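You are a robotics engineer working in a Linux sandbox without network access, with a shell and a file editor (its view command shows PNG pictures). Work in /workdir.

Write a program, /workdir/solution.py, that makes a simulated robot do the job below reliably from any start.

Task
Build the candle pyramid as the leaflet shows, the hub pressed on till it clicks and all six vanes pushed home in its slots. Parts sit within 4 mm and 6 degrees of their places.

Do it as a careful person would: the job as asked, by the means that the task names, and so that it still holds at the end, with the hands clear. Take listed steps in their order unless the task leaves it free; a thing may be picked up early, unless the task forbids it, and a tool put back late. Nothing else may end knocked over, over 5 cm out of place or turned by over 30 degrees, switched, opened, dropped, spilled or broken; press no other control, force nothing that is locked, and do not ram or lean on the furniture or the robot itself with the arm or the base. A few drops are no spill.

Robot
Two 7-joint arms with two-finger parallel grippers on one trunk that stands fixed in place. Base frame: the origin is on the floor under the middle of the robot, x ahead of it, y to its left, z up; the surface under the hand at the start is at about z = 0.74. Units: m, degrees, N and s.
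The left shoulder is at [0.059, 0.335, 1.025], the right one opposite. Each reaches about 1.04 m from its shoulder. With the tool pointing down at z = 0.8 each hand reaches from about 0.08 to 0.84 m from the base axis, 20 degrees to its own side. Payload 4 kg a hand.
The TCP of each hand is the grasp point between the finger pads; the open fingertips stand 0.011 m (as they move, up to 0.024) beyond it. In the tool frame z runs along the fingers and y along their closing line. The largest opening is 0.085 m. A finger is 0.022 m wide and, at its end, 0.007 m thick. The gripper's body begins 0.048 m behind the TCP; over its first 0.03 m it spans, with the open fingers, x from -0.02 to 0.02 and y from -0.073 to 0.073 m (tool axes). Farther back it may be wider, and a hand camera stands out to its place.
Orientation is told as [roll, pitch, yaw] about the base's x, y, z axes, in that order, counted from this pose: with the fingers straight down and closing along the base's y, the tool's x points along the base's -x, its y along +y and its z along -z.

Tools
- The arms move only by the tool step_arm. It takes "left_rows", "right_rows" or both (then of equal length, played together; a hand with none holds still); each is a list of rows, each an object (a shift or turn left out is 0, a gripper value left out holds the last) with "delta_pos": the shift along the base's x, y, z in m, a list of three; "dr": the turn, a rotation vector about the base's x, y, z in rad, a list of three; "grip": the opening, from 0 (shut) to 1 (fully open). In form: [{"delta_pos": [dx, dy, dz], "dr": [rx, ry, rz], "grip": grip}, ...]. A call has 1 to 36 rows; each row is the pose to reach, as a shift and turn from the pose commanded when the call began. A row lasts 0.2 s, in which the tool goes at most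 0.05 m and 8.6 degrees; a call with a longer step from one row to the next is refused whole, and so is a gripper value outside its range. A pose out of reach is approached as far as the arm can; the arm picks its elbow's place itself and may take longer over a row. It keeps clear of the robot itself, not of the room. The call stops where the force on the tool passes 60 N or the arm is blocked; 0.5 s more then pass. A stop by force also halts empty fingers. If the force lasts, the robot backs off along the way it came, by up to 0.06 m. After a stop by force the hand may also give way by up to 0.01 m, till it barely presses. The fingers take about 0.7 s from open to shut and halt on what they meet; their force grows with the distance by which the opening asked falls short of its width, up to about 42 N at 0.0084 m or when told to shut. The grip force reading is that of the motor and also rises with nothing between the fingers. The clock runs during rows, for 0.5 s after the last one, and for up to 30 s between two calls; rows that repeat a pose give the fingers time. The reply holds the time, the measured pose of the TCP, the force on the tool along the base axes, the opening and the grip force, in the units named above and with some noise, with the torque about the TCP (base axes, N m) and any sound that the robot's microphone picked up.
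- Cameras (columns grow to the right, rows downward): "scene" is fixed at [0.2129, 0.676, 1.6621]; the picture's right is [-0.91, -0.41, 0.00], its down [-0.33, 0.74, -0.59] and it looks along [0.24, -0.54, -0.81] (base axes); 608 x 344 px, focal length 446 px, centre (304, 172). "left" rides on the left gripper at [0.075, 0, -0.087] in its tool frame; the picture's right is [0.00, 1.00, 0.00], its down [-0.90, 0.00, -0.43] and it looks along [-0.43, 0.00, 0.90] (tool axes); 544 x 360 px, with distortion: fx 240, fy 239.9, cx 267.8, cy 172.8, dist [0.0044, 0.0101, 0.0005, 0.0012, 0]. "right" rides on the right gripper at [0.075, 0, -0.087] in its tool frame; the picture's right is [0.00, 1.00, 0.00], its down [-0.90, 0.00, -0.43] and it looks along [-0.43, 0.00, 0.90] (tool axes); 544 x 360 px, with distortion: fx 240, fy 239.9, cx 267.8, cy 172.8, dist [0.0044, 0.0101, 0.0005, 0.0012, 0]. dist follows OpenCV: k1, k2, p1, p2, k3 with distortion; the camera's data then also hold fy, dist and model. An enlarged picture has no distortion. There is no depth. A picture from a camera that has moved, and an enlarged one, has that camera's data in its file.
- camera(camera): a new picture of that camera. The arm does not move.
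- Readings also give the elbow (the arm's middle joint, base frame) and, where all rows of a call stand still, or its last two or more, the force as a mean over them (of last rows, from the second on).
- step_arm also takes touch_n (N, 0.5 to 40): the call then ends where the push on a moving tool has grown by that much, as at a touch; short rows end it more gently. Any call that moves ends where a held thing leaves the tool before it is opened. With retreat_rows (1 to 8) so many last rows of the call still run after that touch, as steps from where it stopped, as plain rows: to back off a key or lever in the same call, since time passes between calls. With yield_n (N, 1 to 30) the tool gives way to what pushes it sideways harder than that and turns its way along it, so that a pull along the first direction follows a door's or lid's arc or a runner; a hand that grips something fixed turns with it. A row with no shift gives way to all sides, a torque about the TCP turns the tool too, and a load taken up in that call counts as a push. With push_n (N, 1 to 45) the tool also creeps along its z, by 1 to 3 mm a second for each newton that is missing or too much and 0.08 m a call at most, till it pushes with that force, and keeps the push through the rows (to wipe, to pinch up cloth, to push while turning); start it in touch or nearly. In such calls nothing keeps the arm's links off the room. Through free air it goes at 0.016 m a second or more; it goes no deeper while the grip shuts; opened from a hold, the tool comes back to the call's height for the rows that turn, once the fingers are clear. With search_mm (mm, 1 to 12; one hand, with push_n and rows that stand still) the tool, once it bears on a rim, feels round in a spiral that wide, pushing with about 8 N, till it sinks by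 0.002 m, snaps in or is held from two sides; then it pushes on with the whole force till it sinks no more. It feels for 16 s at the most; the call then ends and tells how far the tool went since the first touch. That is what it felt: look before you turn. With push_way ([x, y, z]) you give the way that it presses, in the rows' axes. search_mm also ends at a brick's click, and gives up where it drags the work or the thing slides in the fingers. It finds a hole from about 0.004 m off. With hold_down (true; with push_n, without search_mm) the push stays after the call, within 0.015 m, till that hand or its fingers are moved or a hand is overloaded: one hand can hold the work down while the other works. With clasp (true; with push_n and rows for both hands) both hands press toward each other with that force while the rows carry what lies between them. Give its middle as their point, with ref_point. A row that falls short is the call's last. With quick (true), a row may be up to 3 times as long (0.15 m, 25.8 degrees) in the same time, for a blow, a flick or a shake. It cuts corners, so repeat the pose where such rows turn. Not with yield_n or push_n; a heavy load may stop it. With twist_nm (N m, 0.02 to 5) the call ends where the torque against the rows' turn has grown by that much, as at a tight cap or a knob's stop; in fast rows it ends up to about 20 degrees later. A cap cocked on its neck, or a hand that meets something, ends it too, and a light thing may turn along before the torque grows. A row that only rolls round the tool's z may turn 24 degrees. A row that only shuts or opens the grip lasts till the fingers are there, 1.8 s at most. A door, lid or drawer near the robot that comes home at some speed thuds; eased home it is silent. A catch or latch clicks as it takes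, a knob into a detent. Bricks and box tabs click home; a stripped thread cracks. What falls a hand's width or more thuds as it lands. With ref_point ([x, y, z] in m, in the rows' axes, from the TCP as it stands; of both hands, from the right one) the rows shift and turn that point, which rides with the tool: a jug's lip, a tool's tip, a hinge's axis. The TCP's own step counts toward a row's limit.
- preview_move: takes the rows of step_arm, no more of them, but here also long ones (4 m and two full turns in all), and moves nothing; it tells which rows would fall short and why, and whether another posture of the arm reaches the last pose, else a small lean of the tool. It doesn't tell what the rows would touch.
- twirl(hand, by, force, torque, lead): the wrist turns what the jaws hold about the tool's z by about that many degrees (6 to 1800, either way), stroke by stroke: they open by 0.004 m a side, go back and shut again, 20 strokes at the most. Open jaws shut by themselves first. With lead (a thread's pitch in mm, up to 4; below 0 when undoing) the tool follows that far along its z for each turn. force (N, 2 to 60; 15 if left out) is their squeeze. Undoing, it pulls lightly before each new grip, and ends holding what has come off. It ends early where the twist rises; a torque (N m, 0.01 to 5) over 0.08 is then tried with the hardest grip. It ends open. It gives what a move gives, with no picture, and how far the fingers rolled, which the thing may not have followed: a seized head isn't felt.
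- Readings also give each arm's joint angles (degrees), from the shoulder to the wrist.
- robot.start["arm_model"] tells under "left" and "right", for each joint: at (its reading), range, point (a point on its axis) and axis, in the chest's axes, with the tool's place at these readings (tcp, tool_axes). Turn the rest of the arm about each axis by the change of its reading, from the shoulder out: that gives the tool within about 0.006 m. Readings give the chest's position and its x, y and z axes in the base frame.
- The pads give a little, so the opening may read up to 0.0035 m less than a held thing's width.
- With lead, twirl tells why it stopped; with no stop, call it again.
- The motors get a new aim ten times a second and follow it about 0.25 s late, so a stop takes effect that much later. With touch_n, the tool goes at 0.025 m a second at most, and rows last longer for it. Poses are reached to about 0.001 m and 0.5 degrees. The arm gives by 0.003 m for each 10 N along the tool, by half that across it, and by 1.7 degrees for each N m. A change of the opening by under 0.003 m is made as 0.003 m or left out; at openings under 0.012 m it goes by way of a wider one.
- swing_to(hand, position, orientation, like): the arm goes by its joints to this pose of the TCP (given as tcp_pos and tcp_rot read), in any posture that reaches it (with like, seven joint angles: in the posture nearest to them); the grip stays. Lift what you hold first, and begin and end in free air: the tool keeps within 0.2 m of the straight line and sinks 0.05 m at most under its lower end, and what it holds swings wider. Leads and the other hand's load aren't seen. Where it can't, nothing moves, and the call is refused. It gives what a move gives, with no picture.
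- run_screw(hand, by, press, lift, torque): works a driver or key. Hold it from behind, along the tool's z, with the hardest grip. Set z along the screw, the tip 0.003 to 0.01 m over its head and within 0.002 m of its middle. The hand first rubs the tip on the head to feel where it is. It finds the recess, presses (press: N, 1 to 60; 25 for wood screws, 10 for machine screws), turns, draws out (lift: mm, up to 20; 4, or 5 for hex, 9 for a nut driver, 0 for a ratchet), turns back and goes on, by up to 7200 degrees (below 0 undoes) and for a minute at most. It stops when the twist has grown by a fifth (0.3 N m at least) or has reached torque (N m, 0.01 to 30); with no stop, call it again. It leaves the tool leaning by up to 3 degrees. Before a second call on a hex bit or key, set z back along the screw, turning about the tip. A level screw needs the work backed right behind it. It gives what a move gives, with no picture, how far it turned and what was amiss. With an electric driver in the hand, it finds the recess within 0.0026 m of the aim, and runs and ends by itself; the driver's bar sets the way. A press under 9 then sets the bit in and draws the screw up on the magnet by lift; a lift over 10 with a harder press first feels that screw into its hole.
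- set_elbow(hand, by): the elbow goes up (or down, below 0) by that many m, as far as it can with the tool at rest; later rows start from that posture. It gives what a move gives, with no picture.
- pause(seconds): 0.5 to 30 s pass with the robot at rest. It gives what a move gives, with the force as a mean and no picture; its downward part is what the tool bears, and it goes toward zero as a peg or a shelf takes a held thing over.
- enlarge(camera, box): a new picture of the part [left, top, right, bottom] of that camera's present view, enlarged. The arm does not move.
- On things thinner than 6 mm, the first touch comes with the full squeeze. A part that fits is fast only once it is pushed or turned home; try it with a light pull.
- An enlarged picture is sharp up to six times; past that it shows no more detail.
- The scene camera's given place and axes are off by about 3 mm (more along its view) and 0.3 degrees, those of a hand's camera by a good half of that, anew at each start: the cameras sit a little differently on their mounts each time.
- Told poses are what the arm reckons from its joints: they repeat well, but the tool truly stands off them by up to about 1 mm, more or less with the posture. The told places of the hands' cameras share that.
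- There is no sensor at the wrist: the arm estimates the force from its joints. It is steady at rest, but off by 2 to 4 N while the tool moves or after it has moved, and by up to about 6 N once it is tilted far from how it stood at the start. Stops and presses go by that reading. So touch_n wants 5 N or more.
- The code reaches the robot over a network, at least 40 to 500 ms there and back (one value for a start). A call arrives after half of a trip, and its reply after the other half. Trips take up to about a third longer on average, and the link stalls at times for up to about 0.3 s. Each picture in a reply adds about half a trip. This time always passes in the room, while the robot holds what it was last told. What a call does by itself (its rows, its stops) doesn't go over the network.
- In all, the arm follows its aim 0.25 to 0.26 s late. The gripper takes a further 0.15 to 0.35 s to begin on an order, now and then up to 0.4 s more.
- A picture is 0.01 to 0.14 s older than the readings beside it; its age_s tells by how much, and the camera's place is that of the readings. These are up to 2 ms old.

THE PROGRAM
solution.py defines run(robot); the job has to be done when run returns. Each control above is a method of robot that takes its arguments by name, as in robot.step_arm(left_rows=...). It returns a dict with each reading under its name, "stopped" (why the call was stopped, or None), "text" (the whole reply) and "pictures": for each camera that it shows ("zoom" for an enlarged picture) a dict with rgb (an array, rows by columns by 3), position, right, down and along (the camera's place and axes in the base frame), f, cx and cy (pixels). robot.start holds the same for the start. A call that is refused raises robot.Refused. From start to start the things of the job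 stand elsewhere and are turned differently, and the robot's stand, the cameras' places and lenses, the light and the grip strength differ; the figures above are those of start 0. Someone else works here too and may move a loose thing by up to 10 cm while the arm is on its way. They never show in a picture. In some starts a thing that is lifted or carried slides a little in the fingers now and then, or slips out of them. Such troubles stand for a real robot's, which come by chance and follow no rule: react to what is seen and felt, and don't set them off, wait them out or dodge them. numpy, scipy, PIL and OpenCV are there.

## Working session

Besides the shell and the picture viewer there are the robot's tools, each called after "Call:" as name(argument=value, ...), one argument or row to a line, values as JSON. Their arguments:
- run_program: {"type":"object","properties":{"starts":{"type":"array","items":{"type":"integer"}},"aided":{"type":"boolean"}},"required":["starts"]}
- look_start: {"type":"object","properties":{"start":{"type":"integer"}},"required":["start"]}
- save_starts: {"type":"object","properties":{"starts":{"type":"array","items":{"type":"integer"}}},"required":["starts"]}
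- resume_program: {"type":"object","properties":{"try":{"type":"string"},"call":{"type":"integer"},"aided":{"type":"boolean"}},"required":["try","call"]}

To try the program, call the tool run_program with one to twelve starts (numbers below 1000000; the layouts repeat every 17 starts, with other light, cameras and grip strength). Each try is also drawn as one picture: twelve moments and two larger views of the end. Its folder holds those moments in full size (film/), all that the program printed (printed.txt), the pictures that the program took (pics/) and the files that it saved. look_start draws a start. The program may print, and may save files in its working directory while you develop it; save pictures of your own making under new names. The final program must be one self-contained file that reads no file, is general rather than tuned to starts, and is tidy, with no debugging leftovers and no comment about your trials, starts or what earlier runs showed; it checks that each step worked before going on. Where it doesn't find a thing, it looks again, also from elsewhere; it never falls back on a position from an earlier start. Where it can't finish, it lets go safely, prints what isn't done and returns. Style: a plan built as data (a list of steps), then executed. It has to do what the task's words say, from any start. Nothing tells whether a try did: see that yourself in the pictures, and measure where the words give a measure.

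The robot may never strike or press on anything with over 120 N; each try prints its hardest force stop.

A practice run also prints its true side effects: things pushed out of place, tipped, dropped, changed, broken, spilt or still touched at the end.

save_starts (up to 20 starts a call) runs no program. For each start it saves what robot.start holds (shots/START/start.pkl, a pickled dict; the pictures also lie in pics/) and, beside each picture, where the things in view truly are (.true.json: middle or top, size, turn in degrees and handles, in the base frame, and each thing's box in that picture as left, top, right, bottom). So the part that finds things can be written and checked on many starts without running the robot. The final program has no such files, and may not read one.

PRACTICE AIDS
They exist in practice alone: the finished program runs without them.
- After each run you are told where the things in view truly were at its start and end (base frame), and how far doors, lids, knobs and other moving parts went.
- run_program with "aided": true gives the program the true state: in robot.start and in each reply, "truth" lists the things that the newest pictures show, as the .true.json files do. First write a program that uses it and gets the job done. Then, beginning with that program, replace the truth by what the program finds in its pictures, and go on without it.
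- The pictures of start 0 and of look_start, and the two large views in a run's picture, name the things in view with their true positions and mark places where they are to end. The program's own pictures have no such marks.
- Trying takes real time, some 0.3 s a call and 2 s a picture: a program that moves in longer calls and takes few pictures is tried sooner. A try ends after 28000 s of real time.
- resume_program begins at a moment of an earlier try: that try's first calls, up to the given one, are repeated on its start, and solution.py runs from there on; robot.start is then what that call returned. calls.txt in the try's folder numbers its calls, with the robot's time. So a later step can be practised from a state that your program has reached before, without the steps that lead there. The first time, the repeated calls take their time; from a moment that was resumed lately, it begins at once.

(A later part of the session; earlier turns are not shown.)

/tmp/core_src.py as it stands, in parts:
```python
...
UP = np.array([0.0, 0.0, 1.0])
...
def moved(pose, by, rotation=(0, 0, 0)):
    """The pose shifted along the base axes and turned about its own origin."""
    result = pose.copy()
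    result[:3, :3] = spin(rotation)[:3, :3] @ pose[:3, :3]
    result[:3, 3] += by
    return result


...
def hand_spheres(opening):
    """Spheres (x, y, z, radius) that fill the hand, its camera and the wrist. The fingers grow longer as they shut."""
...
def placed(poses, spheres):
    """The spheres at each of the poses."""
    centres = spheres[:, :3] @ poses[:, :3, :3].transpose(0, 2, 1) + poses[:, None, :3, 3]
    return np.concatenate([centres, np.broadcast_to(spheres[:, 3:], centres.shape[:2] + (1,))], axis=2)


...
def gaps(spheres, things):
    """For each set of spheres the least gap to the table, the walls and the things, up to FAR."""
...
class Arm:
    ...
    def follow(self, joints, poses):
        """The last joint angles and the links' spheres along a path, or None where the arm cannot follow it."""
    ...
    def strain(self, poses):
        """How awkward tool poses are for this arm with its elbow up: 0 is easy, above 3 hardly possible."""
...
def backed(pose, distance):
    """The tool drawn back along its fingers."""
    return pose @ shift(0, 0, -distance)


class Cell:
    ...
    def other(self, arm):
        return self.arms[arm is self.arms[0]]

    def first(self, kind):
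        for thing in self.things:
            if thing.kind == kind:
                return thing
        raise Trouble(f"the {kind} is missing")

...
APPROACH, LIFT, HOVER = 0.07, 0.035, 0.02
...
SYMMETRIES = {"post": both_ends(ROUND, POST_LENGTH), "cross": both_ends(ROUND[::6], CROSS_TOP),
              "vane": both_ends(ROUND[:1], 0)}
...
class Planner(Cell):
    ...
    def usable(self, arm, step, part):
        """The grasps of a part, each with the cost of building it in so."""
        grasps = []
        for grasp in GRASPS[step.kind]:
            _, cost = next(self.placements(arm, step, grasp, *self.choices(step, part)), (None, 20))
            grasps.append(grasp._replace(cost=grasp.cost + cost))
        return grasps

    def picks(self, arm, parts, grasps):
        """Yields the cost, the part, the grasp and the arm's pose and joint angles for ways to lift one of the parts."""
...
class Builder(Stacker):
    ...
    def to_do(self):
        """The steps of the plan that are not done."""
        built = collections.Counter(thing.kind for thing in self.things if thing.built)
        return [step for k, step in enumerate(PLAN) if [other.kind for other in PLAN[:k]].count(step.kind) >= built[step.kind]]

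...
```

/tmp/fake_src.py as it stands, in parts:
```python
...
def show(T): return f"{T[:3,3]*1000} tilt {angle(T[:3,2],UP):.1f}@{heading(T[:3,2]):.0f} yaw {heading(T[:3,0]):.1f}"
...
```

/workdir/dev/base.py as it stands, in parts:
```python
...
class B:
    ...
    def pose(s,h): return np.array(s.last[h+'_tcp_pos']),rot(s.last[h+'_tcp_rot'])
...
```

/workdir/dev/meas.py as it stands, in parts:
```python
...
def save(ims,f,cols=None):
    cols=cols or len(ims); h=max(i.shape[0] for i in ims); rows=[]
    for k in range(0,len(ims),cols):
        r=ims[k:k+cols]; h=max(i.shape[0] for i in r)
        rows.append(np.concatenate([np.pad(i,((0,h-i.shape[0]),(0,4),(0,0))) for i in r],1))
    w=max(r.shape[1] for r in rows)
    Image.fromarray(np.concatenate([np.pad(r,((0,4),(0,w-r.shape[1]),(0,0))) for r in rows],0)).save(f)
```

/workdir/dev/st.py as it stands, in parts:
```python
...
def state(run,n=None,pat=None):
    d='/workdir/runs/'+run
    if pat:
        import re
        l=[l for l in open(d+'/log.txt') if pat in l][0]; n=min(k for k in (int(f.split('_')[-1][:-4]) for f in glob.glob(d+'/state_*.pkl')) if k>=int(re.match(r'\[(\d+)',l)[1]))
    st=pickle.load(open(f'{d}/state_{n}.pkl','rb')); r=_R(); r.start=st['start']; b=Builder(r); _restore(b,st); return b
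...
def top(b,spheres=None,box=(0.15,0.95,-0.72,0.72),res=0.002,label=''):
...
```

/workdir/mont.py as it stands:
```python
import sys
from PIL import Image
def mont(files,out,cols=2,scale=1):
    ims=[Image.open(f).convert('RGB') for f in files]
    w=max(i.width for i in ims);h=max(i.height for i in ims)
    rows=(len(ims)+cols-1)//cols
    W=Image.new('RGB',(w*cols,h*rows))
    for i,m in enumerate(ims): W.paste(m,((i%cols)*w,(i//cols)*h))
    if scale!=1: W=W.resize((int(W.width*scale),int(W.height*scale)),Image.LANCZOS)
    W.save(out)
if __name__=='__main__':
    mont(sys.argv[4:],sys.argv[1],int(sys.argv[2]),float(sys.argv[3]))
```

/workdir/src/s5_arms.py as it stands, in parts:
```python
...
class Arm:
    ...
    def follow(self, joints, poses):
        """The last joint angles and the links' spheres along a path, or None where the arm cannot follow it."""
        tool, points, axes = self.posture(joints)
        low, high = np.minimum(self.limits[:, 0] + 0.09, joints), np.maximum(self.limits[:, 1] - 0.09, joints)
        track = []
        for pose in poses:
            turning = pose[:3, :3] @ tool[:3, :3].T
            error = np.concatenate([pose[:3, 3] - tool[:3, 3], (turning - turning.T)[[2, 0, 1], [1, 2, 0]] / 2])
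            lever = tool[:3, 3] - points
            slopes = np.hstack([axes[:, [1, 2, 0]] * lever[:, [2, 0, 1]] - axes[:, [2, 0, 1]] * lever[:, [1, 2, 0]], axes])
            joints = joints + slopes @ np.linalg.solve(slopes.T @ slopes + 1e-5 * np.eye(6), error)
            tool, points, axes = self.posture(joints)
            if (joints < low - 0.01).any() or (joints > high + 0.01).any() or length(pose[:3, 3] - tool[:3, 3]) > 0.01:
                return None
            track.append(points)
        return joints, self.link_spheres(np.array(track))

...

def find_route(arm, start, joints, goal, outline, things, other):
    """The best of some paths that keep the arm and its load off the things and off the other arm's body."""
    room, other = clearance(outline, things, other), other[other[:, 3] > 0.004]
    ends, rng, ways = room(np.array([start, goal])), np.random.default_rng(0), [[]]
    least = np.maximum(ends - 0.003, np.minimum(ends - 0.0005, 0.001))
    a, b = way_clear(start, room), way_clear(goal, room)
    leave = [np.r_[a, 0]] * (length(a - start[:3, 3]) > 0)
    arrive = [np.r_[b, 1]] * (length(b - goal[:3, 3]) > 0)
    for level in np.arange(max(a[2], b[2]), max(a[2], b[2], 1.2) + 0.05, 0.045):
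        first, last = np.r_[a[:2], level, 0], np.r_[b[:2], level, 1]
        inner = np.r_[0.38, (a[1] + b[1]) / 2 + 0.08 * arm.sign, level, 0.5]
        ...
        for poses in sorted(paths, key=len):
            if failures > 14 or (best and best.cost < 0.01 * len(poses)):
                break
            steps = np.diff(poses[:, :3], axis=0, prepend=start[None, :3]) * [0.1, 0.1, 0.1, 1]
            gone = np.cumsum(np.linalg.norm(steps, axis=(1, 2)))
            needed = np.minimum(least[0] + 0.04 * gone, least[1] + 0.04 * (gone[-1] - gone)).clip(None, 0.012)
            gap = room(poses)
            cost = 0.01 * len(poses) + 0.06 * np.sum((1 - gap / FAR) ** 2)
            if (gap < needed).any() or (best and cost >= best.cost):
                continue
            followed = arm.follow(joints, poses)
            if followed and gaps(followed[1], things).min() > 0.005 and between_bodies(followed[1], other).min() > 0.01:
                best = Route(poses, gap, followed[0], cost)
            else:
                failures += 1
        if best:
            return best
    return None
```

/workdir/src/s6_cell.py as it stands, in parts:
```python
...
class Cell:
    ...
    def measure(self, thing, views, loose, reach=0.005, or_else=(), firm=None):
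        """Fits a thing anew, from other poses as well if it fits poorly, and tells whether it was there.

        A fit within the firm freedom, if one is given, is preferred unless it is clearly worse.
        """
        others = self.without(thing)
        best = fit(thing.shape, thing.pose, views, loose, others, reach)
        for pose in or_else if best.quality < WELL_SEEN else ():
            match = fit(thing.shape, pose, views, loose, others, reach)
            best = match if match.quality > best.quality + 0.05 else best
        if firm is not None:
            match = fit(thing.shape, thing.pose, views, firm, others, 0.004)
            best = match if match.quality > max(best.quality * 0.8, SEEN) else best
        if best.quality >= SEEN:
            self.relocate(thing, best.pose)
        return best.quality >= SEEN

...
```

```bash
cd /workdir/dev && cat > rt.py <<'EOF'
"""explain(arm,start,joints,goal,outline,things,other): why no route"""
from st import *
import inspect as _i, textwrap
_s=textwrap.dedent(_i.getsource(find_route)).replace('def find_route','def explain')
_s=_s.replace("            if (gap < needed).any() or","            if (gap < needed).any(): k=np.argmax(needed-gap); R['gap@%s'%('start' if k<len(gap)/3 else 'end' if k>2*len(gap)/3 else 'mid')]+=1\n            if (gap < needed).any() or")
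_s=_s.replace("                failures += 1","                failures += 1; R[whynot(arm,joints,poses) if not followed else 'links' if gaps(followed[1], things).min()<=0.005 else 'other']+=1")
_s=_s.replace("    room, other = clearance","    R=collections.Counter()\n    room, other = clearance").replace("    return None","    return dict(R),'ends',ends.round(4)").replace("            return best","            return 'OK',np.degrees(best.joints).round(),round(best.cost,2)")
exec(_s)
def whynot(arm,joints,poses):
    for k,p in enumerate(poses):
        f=arm.follow(joints,[p])
        if not f:
            m=np.minimum(joints-arm.limits[:,0],arm.limits[:,1]-joints); return 'q%d@%s'%(m.argmin()+1 if m.min()<0.35 else 0,'start' if k<len(poses)/3 else 'end' if k>2*len(poses)/3 else 'mid')
        joints=f[0]
    return 'q?'
EOF
cat > t9.py <<'EOF'
from rt import *
import re
for run,n in (('030_start47',721),('030_start46',sorted(k for k in (int(f.split('_')[-1][:-4]) for f in glob.glob('/workdir/runs/030_start46/state_*')) if k<880)[-1])):
    b=state(run,n); step=b.to_do()[0]; parts=[t for t in b.things if t.kind=='vane' and not t.built]; arm=b.arms[1]
    print(run,n,show(parts[0].pose),'hub',show(b.first('hub').pose))
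    us=b.usable(arm,step,parts[0]); print([round(g.cost,1) for g in us])
    P=list(b.picks(arm,parts,us)); print(len(P),[round(p[0],1) for p in P])
    for g in us:
        for own in SYMMETRIES['vane']:
            tool=parts[0].pose@own@g.pose
            if tool[2,2]>0: continue
            near=backed(tool,APPROACH); out=hand_spheres(g.width+g.room)
            print(' strain %.1f'%arm.strain(tool[None])[0],[round(gaps(placed(t[None],out),b.things)[0]*1000) for t in (tool,backed(tool,.035),near,moved(tool,UP*LIFT))],explain(arm,arm.pose,arm.joints,near,out,b.things,b.other(arm).parked))
    save([top(b,box=(0.15,0.8,-0.6,0.2))],f'/tmp/t{run[-2:]}.png',1)
EOF
python3 t9.py; cd ..; python3 mont.py pics/m.png 2 1 /tmp/t47.png /tmp/t46.png
```

```text
030_start47 721 [ 342.19 -221.97  762.74] tilt 90.0@158 yaw -112.0 hub [417.36 -50.76 950.06] tilt 0.5@-72 yaw -90.6
[np.float64(0.5), np.float64(1.1), np.float64(1.0), np.float64(2.6), np.float64(3.9)]
2 [np.float64(7.6), np.float64(10.5)]
 strain 9.7 [8, 9, 35, 11] ({'q4@end': 7, 'q6@start': 23, 'gap@mid': 1}, 'ends', array([0.02, 0.03]))
 strain 7.2 [8, 9, 32, 11] ('OK', array([-99.,  59., -72., 140.,  29.,  29.,  76.]), np.float64(0.19))
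 strain 8.2 [8, 9, 34, 11] ({'q4@end': 7, 'q6@start': 22, 'q6@mid': 1, 'gap@mid': 1}, 'ends', array([0.02, 0.03]))
 strain 7.2 [9, 11, 39, 11] ('OK', array([-56.,  22., -67., 137.,  27.,  34.,  37.]), np.float64(0.16))
 strain 3.4 [9, 13, 40, 12] ('OK', array([-36.,  22., -59., 132.,  32.,  43.,  22.]), np.float64(0.25))
030_start46 779 [ 345.07 -247.87  762.68] tilt 90.0@160 yaw -109.9 hub [541.89  41.3  948.59] tilt 0.3@-142 yaw -34.4
[np.float64(1.0), np.float64(1.3), np.float64(1.0), np.float64(2.4), np.float64(3.3)]
4 [np.float64(7.3), np.float64(7.2), np.float64(10.2), np.float64(10.2)]
 strain 7.1 [8, 9, 35, 11] ('OK', array([-88.,  38., -64., 137.,   9.,  29.,  91.]), np.float64(0.21))
 strain 5.7 [8, 9, 32, 11] ('OK', array([-97.,  53., -64., 134.,  12.,  34.,  98.]), np.float64(0.21))
 strain 6.2 [8, 9, 34, 11] ('OK', array([-73.,  25., -60., 138.,   6.,  28.,  80.]), np.float64(0.23))
 strain 6.3 [9, 11, 39, 11] ('OK', array([-49.,  16., -49., 136.,  12.,  32.,  62.]), np.float64(0.25))
 strain 3.7 [9, 13, 40, 12] ('OK', array([-29.,  16., -40., 132.,  22.,  39.,  41.]), np.float64(0.27))
```

View /workdir/pics/m.png

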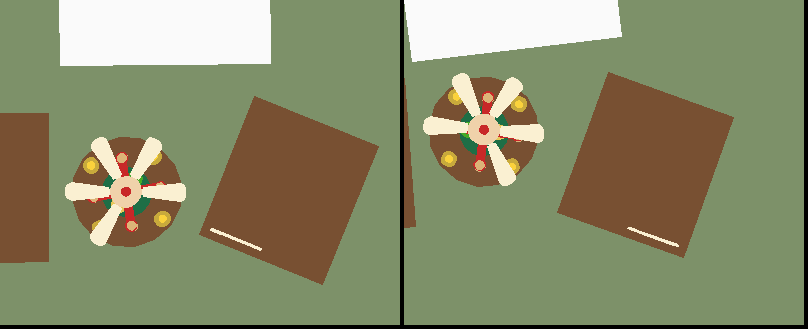

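```bash
cd /workdir && wc -l src/*.py && ls runs | tail -30
```

```text
   294 src/s1_geometry.py
   125 src/s2_shapes.py
   224 src/s3_fit.py
   208 src/s4_search.py
   255 src/s5_arms.py
   314 src/s6_cell.py
   278 src/s7_plan.py
   544 src/s8_job.py
  2242 total
fake_start65
fake_start66
fake_start67
fake_start68
fake_start69
fake_start7
fake_start70
fake_start71
fake_start8
fake_start9
fake_startL13
fake_startL16
fake_startL3
fake_startL4
fake_startL6
fake_starts40
fake_starts41
fake_starts42
fake_starts43
fake_starts44
fake_starts45
fake_starts46
fake_starts47
fake_starts48
fake_starts49
fake_starts50
fake_starts51
fake_starts61
fake_starts62
fake_starts63
```

```bash
cd /workdir && cat src/s8*.py
```

```text
# ---------------------------------------------------------------- building

PATIENCE = 7
# How far to the side of a slot's measured middle the tang is tried, one after the other.
PROBES = np.array([0, 1.1, -1.1, 2.1, -2.1, 0.5, -0.5]) * MM


def shifted_about(pose, distance):
    return [moved(pose, [x, y, 0]) for x, y in ring(distance, 6)]


class Handler(Planner):
    """Picks parts up, carries them and lets them go."""

    def holder(self):
        return next((arm for arm in self.arms if arm.held), None)

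    @staticmethod
    def grasp_of(arm):
        return Grasp(inverse(arm.grip), arm.width)

    def onward(self, arm, step):
        """The way by which the arm can build in the part that it holds, if there is one."""
        return self.way_to_seat(arm, step, self.grasp_of(arm), *self.choices(step, arm.held), arm.pose, arm.joints)

    def fetch(self, step):
        """Picks up a part for the step, a stray one first, and returns the arm that holds it."""
        parts = [thing for thing in self.things if thing.kind == step.kind and not thing.built]
        for part in parts:
            if not part.sure:
                self.inspect(part)
        parts = [part for part in parts if not part.host] or parts
        for planner in (self.direct_plans, self.relay_plans, self.shift_plans):
            plans = [plan for arm in self.arms for plan in itertools.islice(planner(arm, step, parts), 2)]
            if plans:
                _, arm, part, grasp = min(plans, key=lambda plan: plan[0])
                self.park(self.other(arm))
                self.grasp(arm, part, grasp)
                self.slide(arm, moved(arm.pose, UP * LIFT), stride=0.008)
                self.check_hold(arm)
                return arm
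        parts[0].sure = False
        raise Trouble(f"no grasp of the {step.kind} is free")

    def grasp(self, arm, part, grasp):
        self.set_fingers(arm, grasp.width + grasp.room)
        self.travel(arm, backed(part.pose @ grasp.pose, APPROACH))
        loose = freedom([2.5, 2.5, 1], [2, 2, 2], shift(*part.middle()))
        part.sure = self.measure(part, [self.look(arm, part.corners())], loose, 0.007)
        if not part.sure:
            (part.host or part).sure = False
            raise Trouble(f"the {part.kind} is not where it was")
        tool = part.pose @ grasp.pose
        self.slide(arm, backed(tool, 0.6 * APPROACH))
        if self.slide(arm, tool, touch_n=10) and length(arm.pose[:3, 3] - tool[:3, 3]) > 0.003:
            part.sure = False
            self.slide(arm, backed(tool, APPROACH))
            raise Trouble(f"something is in the way of the fingers at the {part.kind}")
        self.set_fingers(arm, 0)
        arm.held, arm.grip, arm.width, part.host = part, inverse(grasp.pose), grasp.width, None
        self.check_hold(arm)

    @staticmethod
    def holds(arm):
        return max(arm.width - 0.009, 0.0012) < arm.opening < arm.width + 0.006

    def check_hold(self, arm):
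        if not self.holds(arm):
            raise Trouble(f"the {arm.held.kind} is not in the fingers")

    def let_go(self, arm):
        """Opens the fingers a little and draws them back."""
        arm.held = None
        self.set_fingers(arm, arm.opening + ROOM_TO_LET_GO)
        self.slide(arm, backed(arm.pose, APPROACH))

    def find_in_hand(self, arm, views):
        """Measures how the held part sits in the fingers, in which it may have slid or swung."""
        part, pads = arm.held, backed(arm.pose, -0.012)
        slips = [moved(pads @ turn("y", swing) @ inverse(pads) @ part.pose, -UP * slip * MM)
                 for swing, slip in itertools.product(sorted(range(-45, 46, 9), key=abs), (0, 9, 18))]
        firm = freedom([1, 0.4, 1], [0.7, 0.6, 1], pads) if part.kind in ("post", "candle") else None
        if not self.measure(part, views, freedom([2.5, 0.5, 2.5], [1.5, 4, 2], pads), 0.007, slips, firm):
            raise Trouble(f"the {part.kind} is not seen in the fingers")

    def hand_over(self, giver, step):
        """Passes the held part to the other hand and returns that arm, or else lays it down for a new grasp."""
        part, taker = giver.held, self.other(giver)
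        self.park(taker)
        self.find_in_hand(giver, [self.look(giver, part.corners())])
        meeting = self.meeting(giver, step, part, self.grasp_of(giver), giver.pose, giver.joints)
        if not meeting:
            self.set_down(giver)
            raise Trouble(f"the {part.kind} has to be grasped anew")
        self.play(giver, meeting[1])
        self.check_hold(giver)
        self.find_in_hand(giver, [self.look(giver, part.corners())])
        self.grasp(taker, part, meeting[0])
        self.let_go(giver)
        self.park(giver)
        return taker

    def go_to_seat(self, arm, step, seats, things):
        """Carries the held part in front of the best of the seats, and returns that."""
        way = self.way_to_seat(arm, step, self.grasp_of(arm), seats, things, arm.pose, arm.joints, ahead=False)
        if not way:
            raise Trouble(f"there is no free way for the {step.kind}")
        self.play(arm, way[1])
        self.check_hold(arm)
        return way[0]

    def bring(self, arm, step, seats, things, sight):
        """Goes in front of a seat and sights it, anew if the part turns out to have slid, and returns the seat."""
        for _ in range(4):
            seat, grip = self.go_to_seat(arm, step, seats, things), arm.grip
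            sight(seat)
            by, rotation = between(grip, arm.grip)
            if length(by) < 0.006 and length(rotation) < 0.07:
                return seat
        raise Trouble(f"the {step.kind} keeps sliding in the fingers")

    def set_down(self, arm):
        """Lays the held part on a free place of the table."""
        part = arm.held
        place = self.go_to_seat(arm, Step(part.kind, None, [], 0.01, 0), self.spare_places(part), self.without(part))
        self.slide(arm, place @ inverse(arm.grip), stride=0.005, touch_n=6)
        part.sure = False
        self.let_go(arm)


class Stacker(Handler):
    """Builds in the parts that go in from above."""

    @staticmethod
    def play_of(host):
        if host.kind == "base":
            return freedom([2, 2, 0.5], [0.1, 0.1, 1], host.pose)
        return freedom([1, 1, 0.5], [2, 2, 5], host.pose)

    def true_up(self, turntable):
        """Measures how the turntable is turned and how it leans."""
        views, start = self.look_round(turntable, 0.005), aligned(turntable.pose, UP)
        match = fit_turned("turntable", start, views, lambda pose: self.play_of(turntable), self.without(turntable), 0.006)
        if match.quality < SEEN:
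            self.first("base").sure = False
            raise Trouble("the turntable is not where it was")
        self.relocate(turntable, match.pose)
        cross = self.first("cross")
        if cross.built:
            self.measure(cross, views, freedom([1, 1, 1], [0.5, 0.5, 1], cross.pose))

    def sight(self, arm, host, seat, twice):
        """Measures the held part and what takes it in one picture, and in one of the other hand's where that helps."""
        part, base = arm.held, self.first("base")
        around = carry(host.pose @ seat, [(x, y, 0.01) for x, y in ring(0.04 if part.shape.reach < 0.05 else 0.08, 8)])
        views = [self.look(arm, np.r_[part.corners(), around])]
        if twice or abs(unit(views[0].camera[:3, 3] - part.middle()) @ part.pose[:3, 2]) > 0.9:
            views = self.peer(self.other(arm), part, 0.04, views)
            self.park(self.other(arm))
        self.find_in_hand(arm, views)
        if part.kind == "hub":
            cross = self.first("cross")
            match = fit(cross.shape, cross.pose, views, freedom([2, 2, 0.5], [0.3, 0.3, 1], cross.pose), self.without(cross))
            base.sure = match.quality >= SEEN
            self.relocate(base, moved(base.pose, base.sure * (match.pose - cross.pose)[:3, 3]))
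        else:
            base.sure = self.measure(host, views, self.play_of(host), 0.005, shifted_about(host.pose, 0.007))
        if not base.sure:
            raise Trouble(f"the {host.kind} is not where it was")

    def thread(self, arm, tool):
        """Slips the cross over the tip of the shaft and leads it down to the posts."""
        turntable, cross = self.first("turntable"), arm.held
        self.measure(turntable, [self.look(arm, turntable.corners())], self.play_of(turntable))
        tip = carry(turntable.pose, UP * SHAFT_TOP * MM)
        over = moved(tool, tip - carry(tool @ arm.grip, cross.shape.middle) + UP * CROSS_TOP * MM / 2)
        self.slide(arm, moved(over, UP * 0.004))
        return not (self.slide(arm, moved(over, -UP * 0.008), stride=0.003, touch_n=6)
                    or self.slide(arm, moved(tool, UP * 0.016), stride=0.005, touch_n=8))

    def lower(self, arm, step, seat, feel):
        """Lowers the held part into its seat, and tells whether it got there.

        If told to feel, it feels round for the seat, and is content with a part that has entered and can sink by itself.
        """
        tool = self.seat_pose(step, seat) @ inverse(arm.grip)
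        if step.kind != "cross":
            self.steer(arm, moved(tool, UP * (step.depth + 0.004)))
        elif not self.thread(arm, tool):
            return False
        self.heard = ""
        self.slide(arm, moved(tool, UP * (-0.006 if step.force else 0.0005)), stride=0.003, touch_n=8)
        self.check_hold(arm)
        note("touch", step.kind, (arm.pose[:3, 3] - tool[:3, 3]) / MM)
        entered = (TENON * MM if step.kind == "cross" else step.depth) - 0.005
        if feel and (arm.pose - tool)[2, 3] > entered:
            self.step({arm: [arm.pose] * 8}, push_n=10, push_way=[0, 0, -1], search_mm=3)
        if (arm.pose - tool)[2, 3] > (entered if feel else min(entered, 0.006)):
            return False
        place = arm.pose
        for force in (20, 28, 36, 45, 45) if step.kind == "hub" else [step.force] * (step.force > 0):
            if "snap" not in self.heard:
                self.step({arm: [moved(place, UP * (arm.pose - place)[2, 3])] * 8}, push_n=force, push_way=[0, 0, -1])
                note("pushed", step.kind, force, (arm.pose[:3, 3] - tool[:3, 3]) / MM, self.heard)
        self.slide(arm, moved(place, UP * (arm.pose - place)[2, 3]))
        if step.kind == "hub" and "snap" not in self.heard:
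            self.flaws.append("the hub's click")
        return feel or step.kind == "hub" or (arm.pose - tool)[2, 3] < 0.0035

    def build_in(self, arm, step):
        """Sets the held part into a seat from above, lets go, and checks that it sits there."""
        part, host = arm.held, self.first(step.host)
        for attempt in range(4):
            seat = self.bring(arm, step, *self.choices(step, part), lambda seat: self.sight(arm, host, seat, attempt % 2))
            if self.lower(arm, step, seat, feel=attempt > 0):
                views = [self.look(arm, part.corners())]
                if not step.force:
                    self.measure(part, views, freedom([1.5] * 3, [1.5, 6, 1.5], backed(arm.pose, -0.012)), 0.007)
                if step.force or length((part.pose - host.pose @ seat)[:3, 3]) < 0.0035:
                    break
            self.slide(arm, moved(arm.pose, UP * (step.depth + HOVER - (part.pose - host.pose @ seat)[2, 3])), stride=0.008)
        else:
            raise Trouble(f"the {step.kind} does not go into its seat")
        self.let_go(arm)
        views.append(self.look(arm, part.corners()))
        part.pose = host.pose @ seat
        loose = freedom([0.7, 0.7, 2], [1.5, 1.5, 2], part.pose)
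        part.sure = self.measure(part, views[1:], loose) or self.measure(part, self.look_round(part, 0.01), loose)
        note("left at", show(inverse(host.pose @ seat) @ part.pose))
        if not part.sure:
            raise Trouble(f"the {step.kind} does not sit in its seat")
        part.host, part.built = host, True


class Builder(Stacker):
    """Fits the vanes, works through the plan, and sets right what goes wrong."""

    def __init__(self, robot):
        super().__init__(robot)
        self.anchor, self.aside, self.flaws = None, 0.3 * MM, []

    def gauge_hub(self, views, loose):
        """Measures the hub. Where it stands farther out than the shaft's play lets it, the base has slid."""
        hub, base, before = self.first("hub"), self.first("base"), self.first("hub").pose
        if not self.measure(hub, views, loose, 0.007, shifted_about(before, 0.006)):
            base.sure = False
            raise Trouble("the hub is not where it was")
        pose, off = hub.pose, (hub.pose - self.first("cross").pose)[:3, 3] * [1, 1, 0]
        self.relocate(hub, before)
        self.relocate(base, moved(base.pose, unit(off) * max(length(off) - SHAFT_PLAY * MM, 0)))
        self.turn_rotor_to(pose)

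    def gauge_rotor(self, arm):
        """Measures the hub with the vanes that it has, however it has turned."""
        hub, *vanes = self.rotor()
        self.relocate(hub, upright(*hub.pose[:3, 3], heading(hub.pose[:3, 0])))
        blades = [solid for vane in vanes for solid in vane_solids(inverse(hub.pose) @ vane.pose)]
        shape = Shape(hub.shape.solids + blades, hub.shape.marks) if vanes else TURNS["hub"][0]
        views = [self.look(arm, carry(hub.pose, [(x, y, 0.013) for x, y in ring(0.12 if vanes else 0.04, 12)]))]
        self.gauge_hub(views, freedom([2, 2, 0.5], [0.5, 0.5, 1], hub.pose))
        loose, best = freedom([0.5] * 3, [0.5, 0.5, 2.5], hub.pose), None
        for yaw in sorted(np.arange(-180, 180, 6) if vanes else np.arange(-30, 30, 6), key=abs):
            match = fit(shape, hub.pose @ turn("z", yaw), views, loose, self.without(hub, *vanes), 0.007 if vanes else 0.003)
            best = match if not best or match.quality > best.quality + 0.02 else best
            if vanes and best.quality > 0.55:
                break
        self.turn_rotor_to(best.pose)

    def turn_rotor_to(self, pose):
        """Moves the hub in the model, and turns the turntable along."""
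        hub, turntable = self.first("hub"), self.first("turntable")
        self.relocate(turntable, turntable.pose @ turn("z", heading(pose[:3, 0]) - heading(hub.pose[:3, 0])))
        self.relocate(hub, pose)

    def take_knob(self, arm, hold):
        """Brings the open fingers round the hub's knob."""
        hub = self.first("hub")
        offset = hold[:3, 3] - hub.pose[:3, 3]
        self.set_fingers(arm, KNOB + ROOM_TO_GRASP)
        self.travel(arm, backed(hold, 0.06))
        self.gauge_rotor(arm)
        hold = moved(hold, hub.pose[:3, 3] + offset - hold[:3, 3])
        self.slide(arm, backed(hold, 0.03))
        if self.slide(arm, hold, touch_n=8) and (arm.pose - hold)[2, 3] > 0.003:
            raise Trouble("something is in the way of the fingers at the hub")

    def turn_rotor(self, arm, degrees):
        """Turns the hub by its knob, stroke by stroke, and leaves the open fingers as they stood."""
        hub, rest, strokes = self.first("hub"), arm.pose, int(np.ceil(abs(degrees) / 65)) * (abs(degrees) > 3)
        axis = shift(*hub.pose[:3, 3])

        def arc(first, last):
            yaws = np.linspace(first, last, int(abs(last - first) / 6.5) + 2)[1:]
            return [axis @ turn("z", yaw) @ inverse(axis) @ rest for yaw in yaws]

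        yaw, stroke = 0, degrees / max(strokes, 1)
        first = -stroke if arm.follow(arm.joints, arc(0, -stroke)) else 0
        for _ in range(strokes):
            self.step({arm: arc(yaw, first)})
            self.set_fingers(arm, KNOB - 0.003)
            self.step({arm: arc(first, first + stroke)})
            self.turn_rotor_to(hub.pose @ turn("z", stroke))
            self.set_fingers(arm, KNOB + ROOM_TO_LET_GO)
            yaw = first + stroke
        self.step({arm: arc(yaw, 0)})

    def sight_hub(self, vane):
        """Measures the hub in a picture of each hand, and returns these."""
        hub = self.first("hub")
        views = [self.look(arm, np.r_[hub.corners(), vane.corners()]) for arm in self.arms]
        self.gauge_hub(views, freedom([2, 2, 1], [1, 1, 3], hub.pose))
        return views

    def standing_out(self, vane, seat):
        """Measures how far a vane that is at its slot, or in it, is from home. One that is let go shows how the hub is turned."""
        views, hub, best = self.sight_hub(vane), self.first("hub"), None
        for yaw in (0, -5, 5, -10, 10, -15, 15) if vane.built else (0,):
            for out in (0, 6, 12, 18) if not best or best.quality < WELL_SEEN else ():
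                pose = hub.pose @ turn("z", yaw) @ seat @ shift(out * MM)
                match = fit(vane.shape, pose, views, freedom([2.5, 1, 1], [2, 3, 3], pose @ shift(0.01)), self.without(vane), 0.01)
                best = match if not best or match.quality > best.quality else best
        if best.quality < SEEN:
            raise Trouble("the vane is not at its slot")
        if vane.built:
            self.turn_rotor_to(hub.pose @ turn("z", heading(best.pose[:3, 0]) - heading((hub.pose @ seat)[:3, 0])))
        self.relocate(vane, best.pose)
        note("vane rel", (inverse(hub.pose @ seat) @ vane.pose)[:3, 3] / MM, np.degrees(between(np.eye(4), inverse(hub.pose @ seat) @ vane.pose)[1]), "%.2f" % best.quality, "yaw %.1f" % heading(hub.pose[:3, 0]))
        return (inverse(hub.pose @ seat) @ vane.pose)[0, 3]

    def press(self, arm, goal, way, limit):
        """Drives a hand toward the goal till it pushes that hard, while the other one keeps the hub in its place.

        Both arms give under the push, so they are steered against that, and are then let back together.
        The pushing hand yields to a hard force from the side.
        """
        holder, calm = self.other(arm), arm.force
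        rest, given = holder.pose, {hand: np.zeros(6) for hand in self.arms}
        for _ in range(30):
            target, strayed = moved(goal, (holder.pose - rest)[:3, 3]), (holder.pose - self.anchor)[:3, 3]
            left, push = (target - arm.pose)[:3, 3] @ way, (calm - arm.force) @ way
            note("press", "%.1f mm %.1f N" % (left / MM, push), "side %.1f" % length(np.cross(calm - arm.force, way)), "hub", strayed / MM)
            if left < 0.001 or push > limit:
                break
            side, stride = arm.force - calm + push * way, min(left, 0.003)
            back = strayed * (length(strayed) > 0.0007) + way * stride / 2 * (push > 5)
            aims = {arm: moved(target, unit(side) * 0.0005 * max(length(side) - 4, 0) - way * (left - stride)),
                    holder: moved(rest, (holder.pose - rest)[:3, 3] - back) if length(back) else holder.pose}
            if self.step({hand: [aim] * 2 for hand, aim in aims.items()})["stopped"]:
                given = {hand: np.zeros(6) for hand in self.arms}
                break
            for hand, aim in aims.items():
                given[hand] += np.concatenate(between(hand.pose, aim))
        if push > 4:
            back = np.r_[(holder.pose - self.anchor)[:3, 3], 0, 0, 0]
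            self.step({hand: [moved(hand.pose, *np.split(-(given[hand] + back) * share, 2)) for share in np.linspace(0.2, 1, 5)]
                       for hand in self.arms})
        note("eased", arm.force - calm, holder.force, (holder.pose - self.anchor)[:3, 3] / MM)

    def find_slot(self, arm, step, seat):
        """Feels for the slot with the held vane under a light push, and returns how far from home it is then."""
        vane, out = arm.held, self.way_out(step, seat)
        try:
            for aside in self.aside + PROBES:
                front = seat @ shift(step.depth + 0.0025, 0, aside)
                for _ in range(3):
                    if length((vane.pose - self.seat_pose(step, front))[:3, 3]) > 0.0008:
                        self.steer(arm, self.seat_pose(step, front) @ inverse(arm.grip))
                        self.find_in_hand(arm, self.sight_hub(vane))
                note("TRY", aside / MM, (inverse(self.seat_pose(step, seat)) @ vane.pose)[:3, 3] / MM)
                for force in (10, 19):
                    self.press(arm, self.seat_pose(step, front) @ shift(-0.011) @ inverse(arm.grip), -out, force)
                    self.check_hold(arm)
                    left = self.standing_out(vane, seat)
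                    if left < step.depth - 0.005:
                        self.aside = (self.aside + (inverse(self.seat_pose(step, seat)) @ vane.pose)[2, 3]) / 2 + 0.1 * MM
                        return left
                    if left > step.depth - 0.002:
                        break
            raise Trouble("the vane does not go into its slot")
        except Trouble:
            self.slide(arm, moved(arm.pose, out * 0.025))
            raise

    def push_home(self, arm, step, seat, left):
        """Pushes the vane on as far as the grip bears, and then by its end with the shut fingers."""
        vane, out, flaw = arm.held, self.way_out(step, seat), "a vane's last millimetres"
        self.press(arm, moved(arm.pose, -out * (left + 0.004)), -out, 29)
        arm.held, vane.host, vane.built, vane.pose = None, self.first("hub"), True, self.seat_pose(step, seat)
        self.flaws.append(flaw)
        self.set_fingers(arm, arm.width + ROOM_TO_LET_GO)
        self.slide(arm, moved(arm.pose, out * 0.065))
        left = self.standing_out(vane, seat)
        self.set_fingers(arm, 0)
        for attempt, force in enumerate(step.force + np.array([0, 8, 8, 8])):
            route = self.route(arm, *vane.pose @ shift(0.008) @ np.roll(PUSHERS, -attempt, axis=0))
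            if not route:
                break
            self.play(arm, route)
            self.press(arm, moved(arm.pose, -vane.pose[:3, 0] * (left + 0.022)), -vane.pose[:3, 0], force)
            self.slide(arm, moved(arm.pose, vane.pose[:3, 0] * 0.02))
            left = self.standing_out(vane, seat)
            if left < 0.0015:
                break
        vane.pose = self.seat_pose(step, seat)
        if left < 0.002:
            self.flaws.remove(flaw)

    def slot_in(self, arm, step):
        """One hand turns a free slot toward the other and holds the hub, while that one pushes its vane home."""
        hub, vane, holder, way = self.first("hub"), arm.held, self.other(arm), self.onward(arm, step)
        if not way:
            raise Trouble("there is no free way for the vane")
        if arm.sign * arm.pose[1, 3] < 0:
            self.park(arm)
        station = heading(self.way_out(step, way[0]))
        self.take_knob(holder, self.counter_hold(arm, step, way[0])[1])
        turns = [(wrapped(station - heading(self.way_out(step, seat))), seat) for seat in self.free_seats(step)]
        degrees, slot = min(turns, key=lambda option: abs(option[0]))
        self.turn_rotor(holder, degrees)
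        self.set_fingers(holder, 0)
        self.anchor = holder.pose
        try:
            self.gauge_hub([self.look(holder, hub.corners())], freedom([1.5, 1.5, 0.5], [0.5, 0.5, 3], hub.pose))
            seat = self.bring(arm, step, [slot @ own for own in SYMMETRIES["vane"]], self.without(vane),
                              lambda seat: self.find_in_hand(arm, self.sight_hub(vane)))
            self.push_home(arm, step, seat, self.find_slot(arm, step, seat))
        finally:
            self.let_go(holder)

    def line_up(self):
        """Turns the finished rotor till the figures stand in line with two posts, as the leaflet shows them."""
        holds = {arm: self.on_knob(arm, range(0, 360, 30)) for arm in self.arms}
        arm = min(holds, key=lambda arm: holds[arm][0])
        self.park(self.other(arm))
        self.take_knob(arm, holds[arm][1])
        self.turn_rotor(arm, wrapped(heading(self.first("base").pose[:3, 0]) - heading(self.first("turntable").pose[:3, 0]), 90))
        self.let_go(arm)
        self.gauge_rotor(arm)

    def look_over(self):
        """Checks from all round that the parts still sit where they were built in."""
        whole, views = Thing("base", self.first("base").pose, Shape([Lathe("wood", [(0, 110), (230, 120)])])), []
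        for arm in self.arms:
            self.park(self.other(arm))
            views = self.peer(arm, whole, 0, self.peer(arm, whole, 0, views))
        self.measure(self.first("turntable"), views, self.play_of(self.first("turntable")))
        for part in [thing for thing in self.things if thing.kind in ("tree", "skep", "candle", "vane") and views]:
            if self.is_gone(part, views) and self.is_gone(part, self.look_round(part, 0.02)):
                self.things.remove(part)
                raise Trouble(f"a {part.kind} has left its seat")

    def is_gone(self, part, views):
        """Whether the views show the place of a built part without it, however its carrier has turned."""
        axis = part.host.pose
        for yaw in sorted(range(-20, 21, 4), key=abs) if part.kind != "candle" else (0,):
            pose = axis @ turn("z", yaw) @ inverse(axis) @ part.pose
            match = fit(part.shape, pose, views, freedom([2] * 3, [2] * 3, pose), self.without(part), 0.007)
            note("audit", part.kind, yaw, "%.2f" % match.quality, match.count)
            if match.quality > 0.27 or match.count < 60:
                return False
        return True

    # ---- the whole job

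    def to_do(self):
        """The steps of the plan that are not done."""
        built = collections.Counter(thing.kind for thing in self.things if thing.built)
        return [step for k, step in enumerate(PLAN) if [other.kind for other in PLAN[:k]].count(step.kind) >= built[step.kind]]

    def take_stock(self):
        """Looks for the base or a tray that may have been moved, and for the parts that have gone astray."""
        missing = collections.Counter(step.kind for step in PLAN) - collections.Counter(thing.kind for thing in self.things)
        doubtful = [thing for thing in self.things if thing.kind in FURNITURE and not thing.sure]
        views = self.overview() if missing or doubtful else []
        for thing in doubtful:
            self.locate(thing, views)
        for kind in missing.elements():
            self.spot(kind, views)

    def recover(self, let_down):
        """Strikes a lost part from the model, takes both hands out of the way, and lays a held part down if told to."""
        for arm in self.arms:
            if arm.held:
                self.set_fingers(arm, 0)
                if not self.holds(arm) or self.other(arm).held:
                    part, arm.held = arm.held, None
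                    if self.other(arm).held is not part:
                        self.things.remove(part)
        for arm in sorted(self.arms, key=lambda arm: bool(arm.held)):
            if arm.held and let_down:
                self.set_down(arm)
            elif not arm.held and arm.opening < WIDEST - 0.02:
                self.set_fingers(arm, arm.opening + ROOM_TO_LET_GO)
            self.park(arm)

    def carry_out(self, step):
        self.take_stock()
        if step.host == "turntable":
            self.true_up(self.first("turntable"))
        arm = self.holder() or self.fetch(step)
        if not self.onward(arm, step):
            arm = self.hand_over(arm, step)
        (self.slot_in if step.host == "hub" else self.build_in)(arm, step)

    def work(self):
        """Works through the plan till it is done, or till one step has failed too often."""
        failures, trouble = collections.Counter(), None
        while failures[len(self.to_do())] < PATIENCE:
            stage = len(self.to_do())
            self.failures = failures[stage]
            try:
                if trouble:
                    self.recover(let_down=self.failures % 4 == 0)
                trouble = None
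                if not self.surveyed:
                    self.survey()
                elif stage:
                    self.carry_out(self.to_do()[0])
                else:
                    self.take_stock()
                    self.line_up()
                    self.look_over()
                    return
            except Trouble as latest:
                trouble = latest
                failures[stage] += 1
        print(f"Given up: {trouble}.")

    def finish(self):
        """Leaves the hands empty and clear."""
        for _ in range(3):
            with contextlib.suppress(Trouble):
                return self.recover(let_down=True)


def run(robot):
    builder = Builder(robot)
    builder.work()
    builder.finish()
    left = collections.Counter(step.kind for step in builder.to_do())
    if left or builder.flaws:
        print("Not done:", ", ".join([f"{count} x {kind}" for kind, count in left.items()] + builder.flaws))
```

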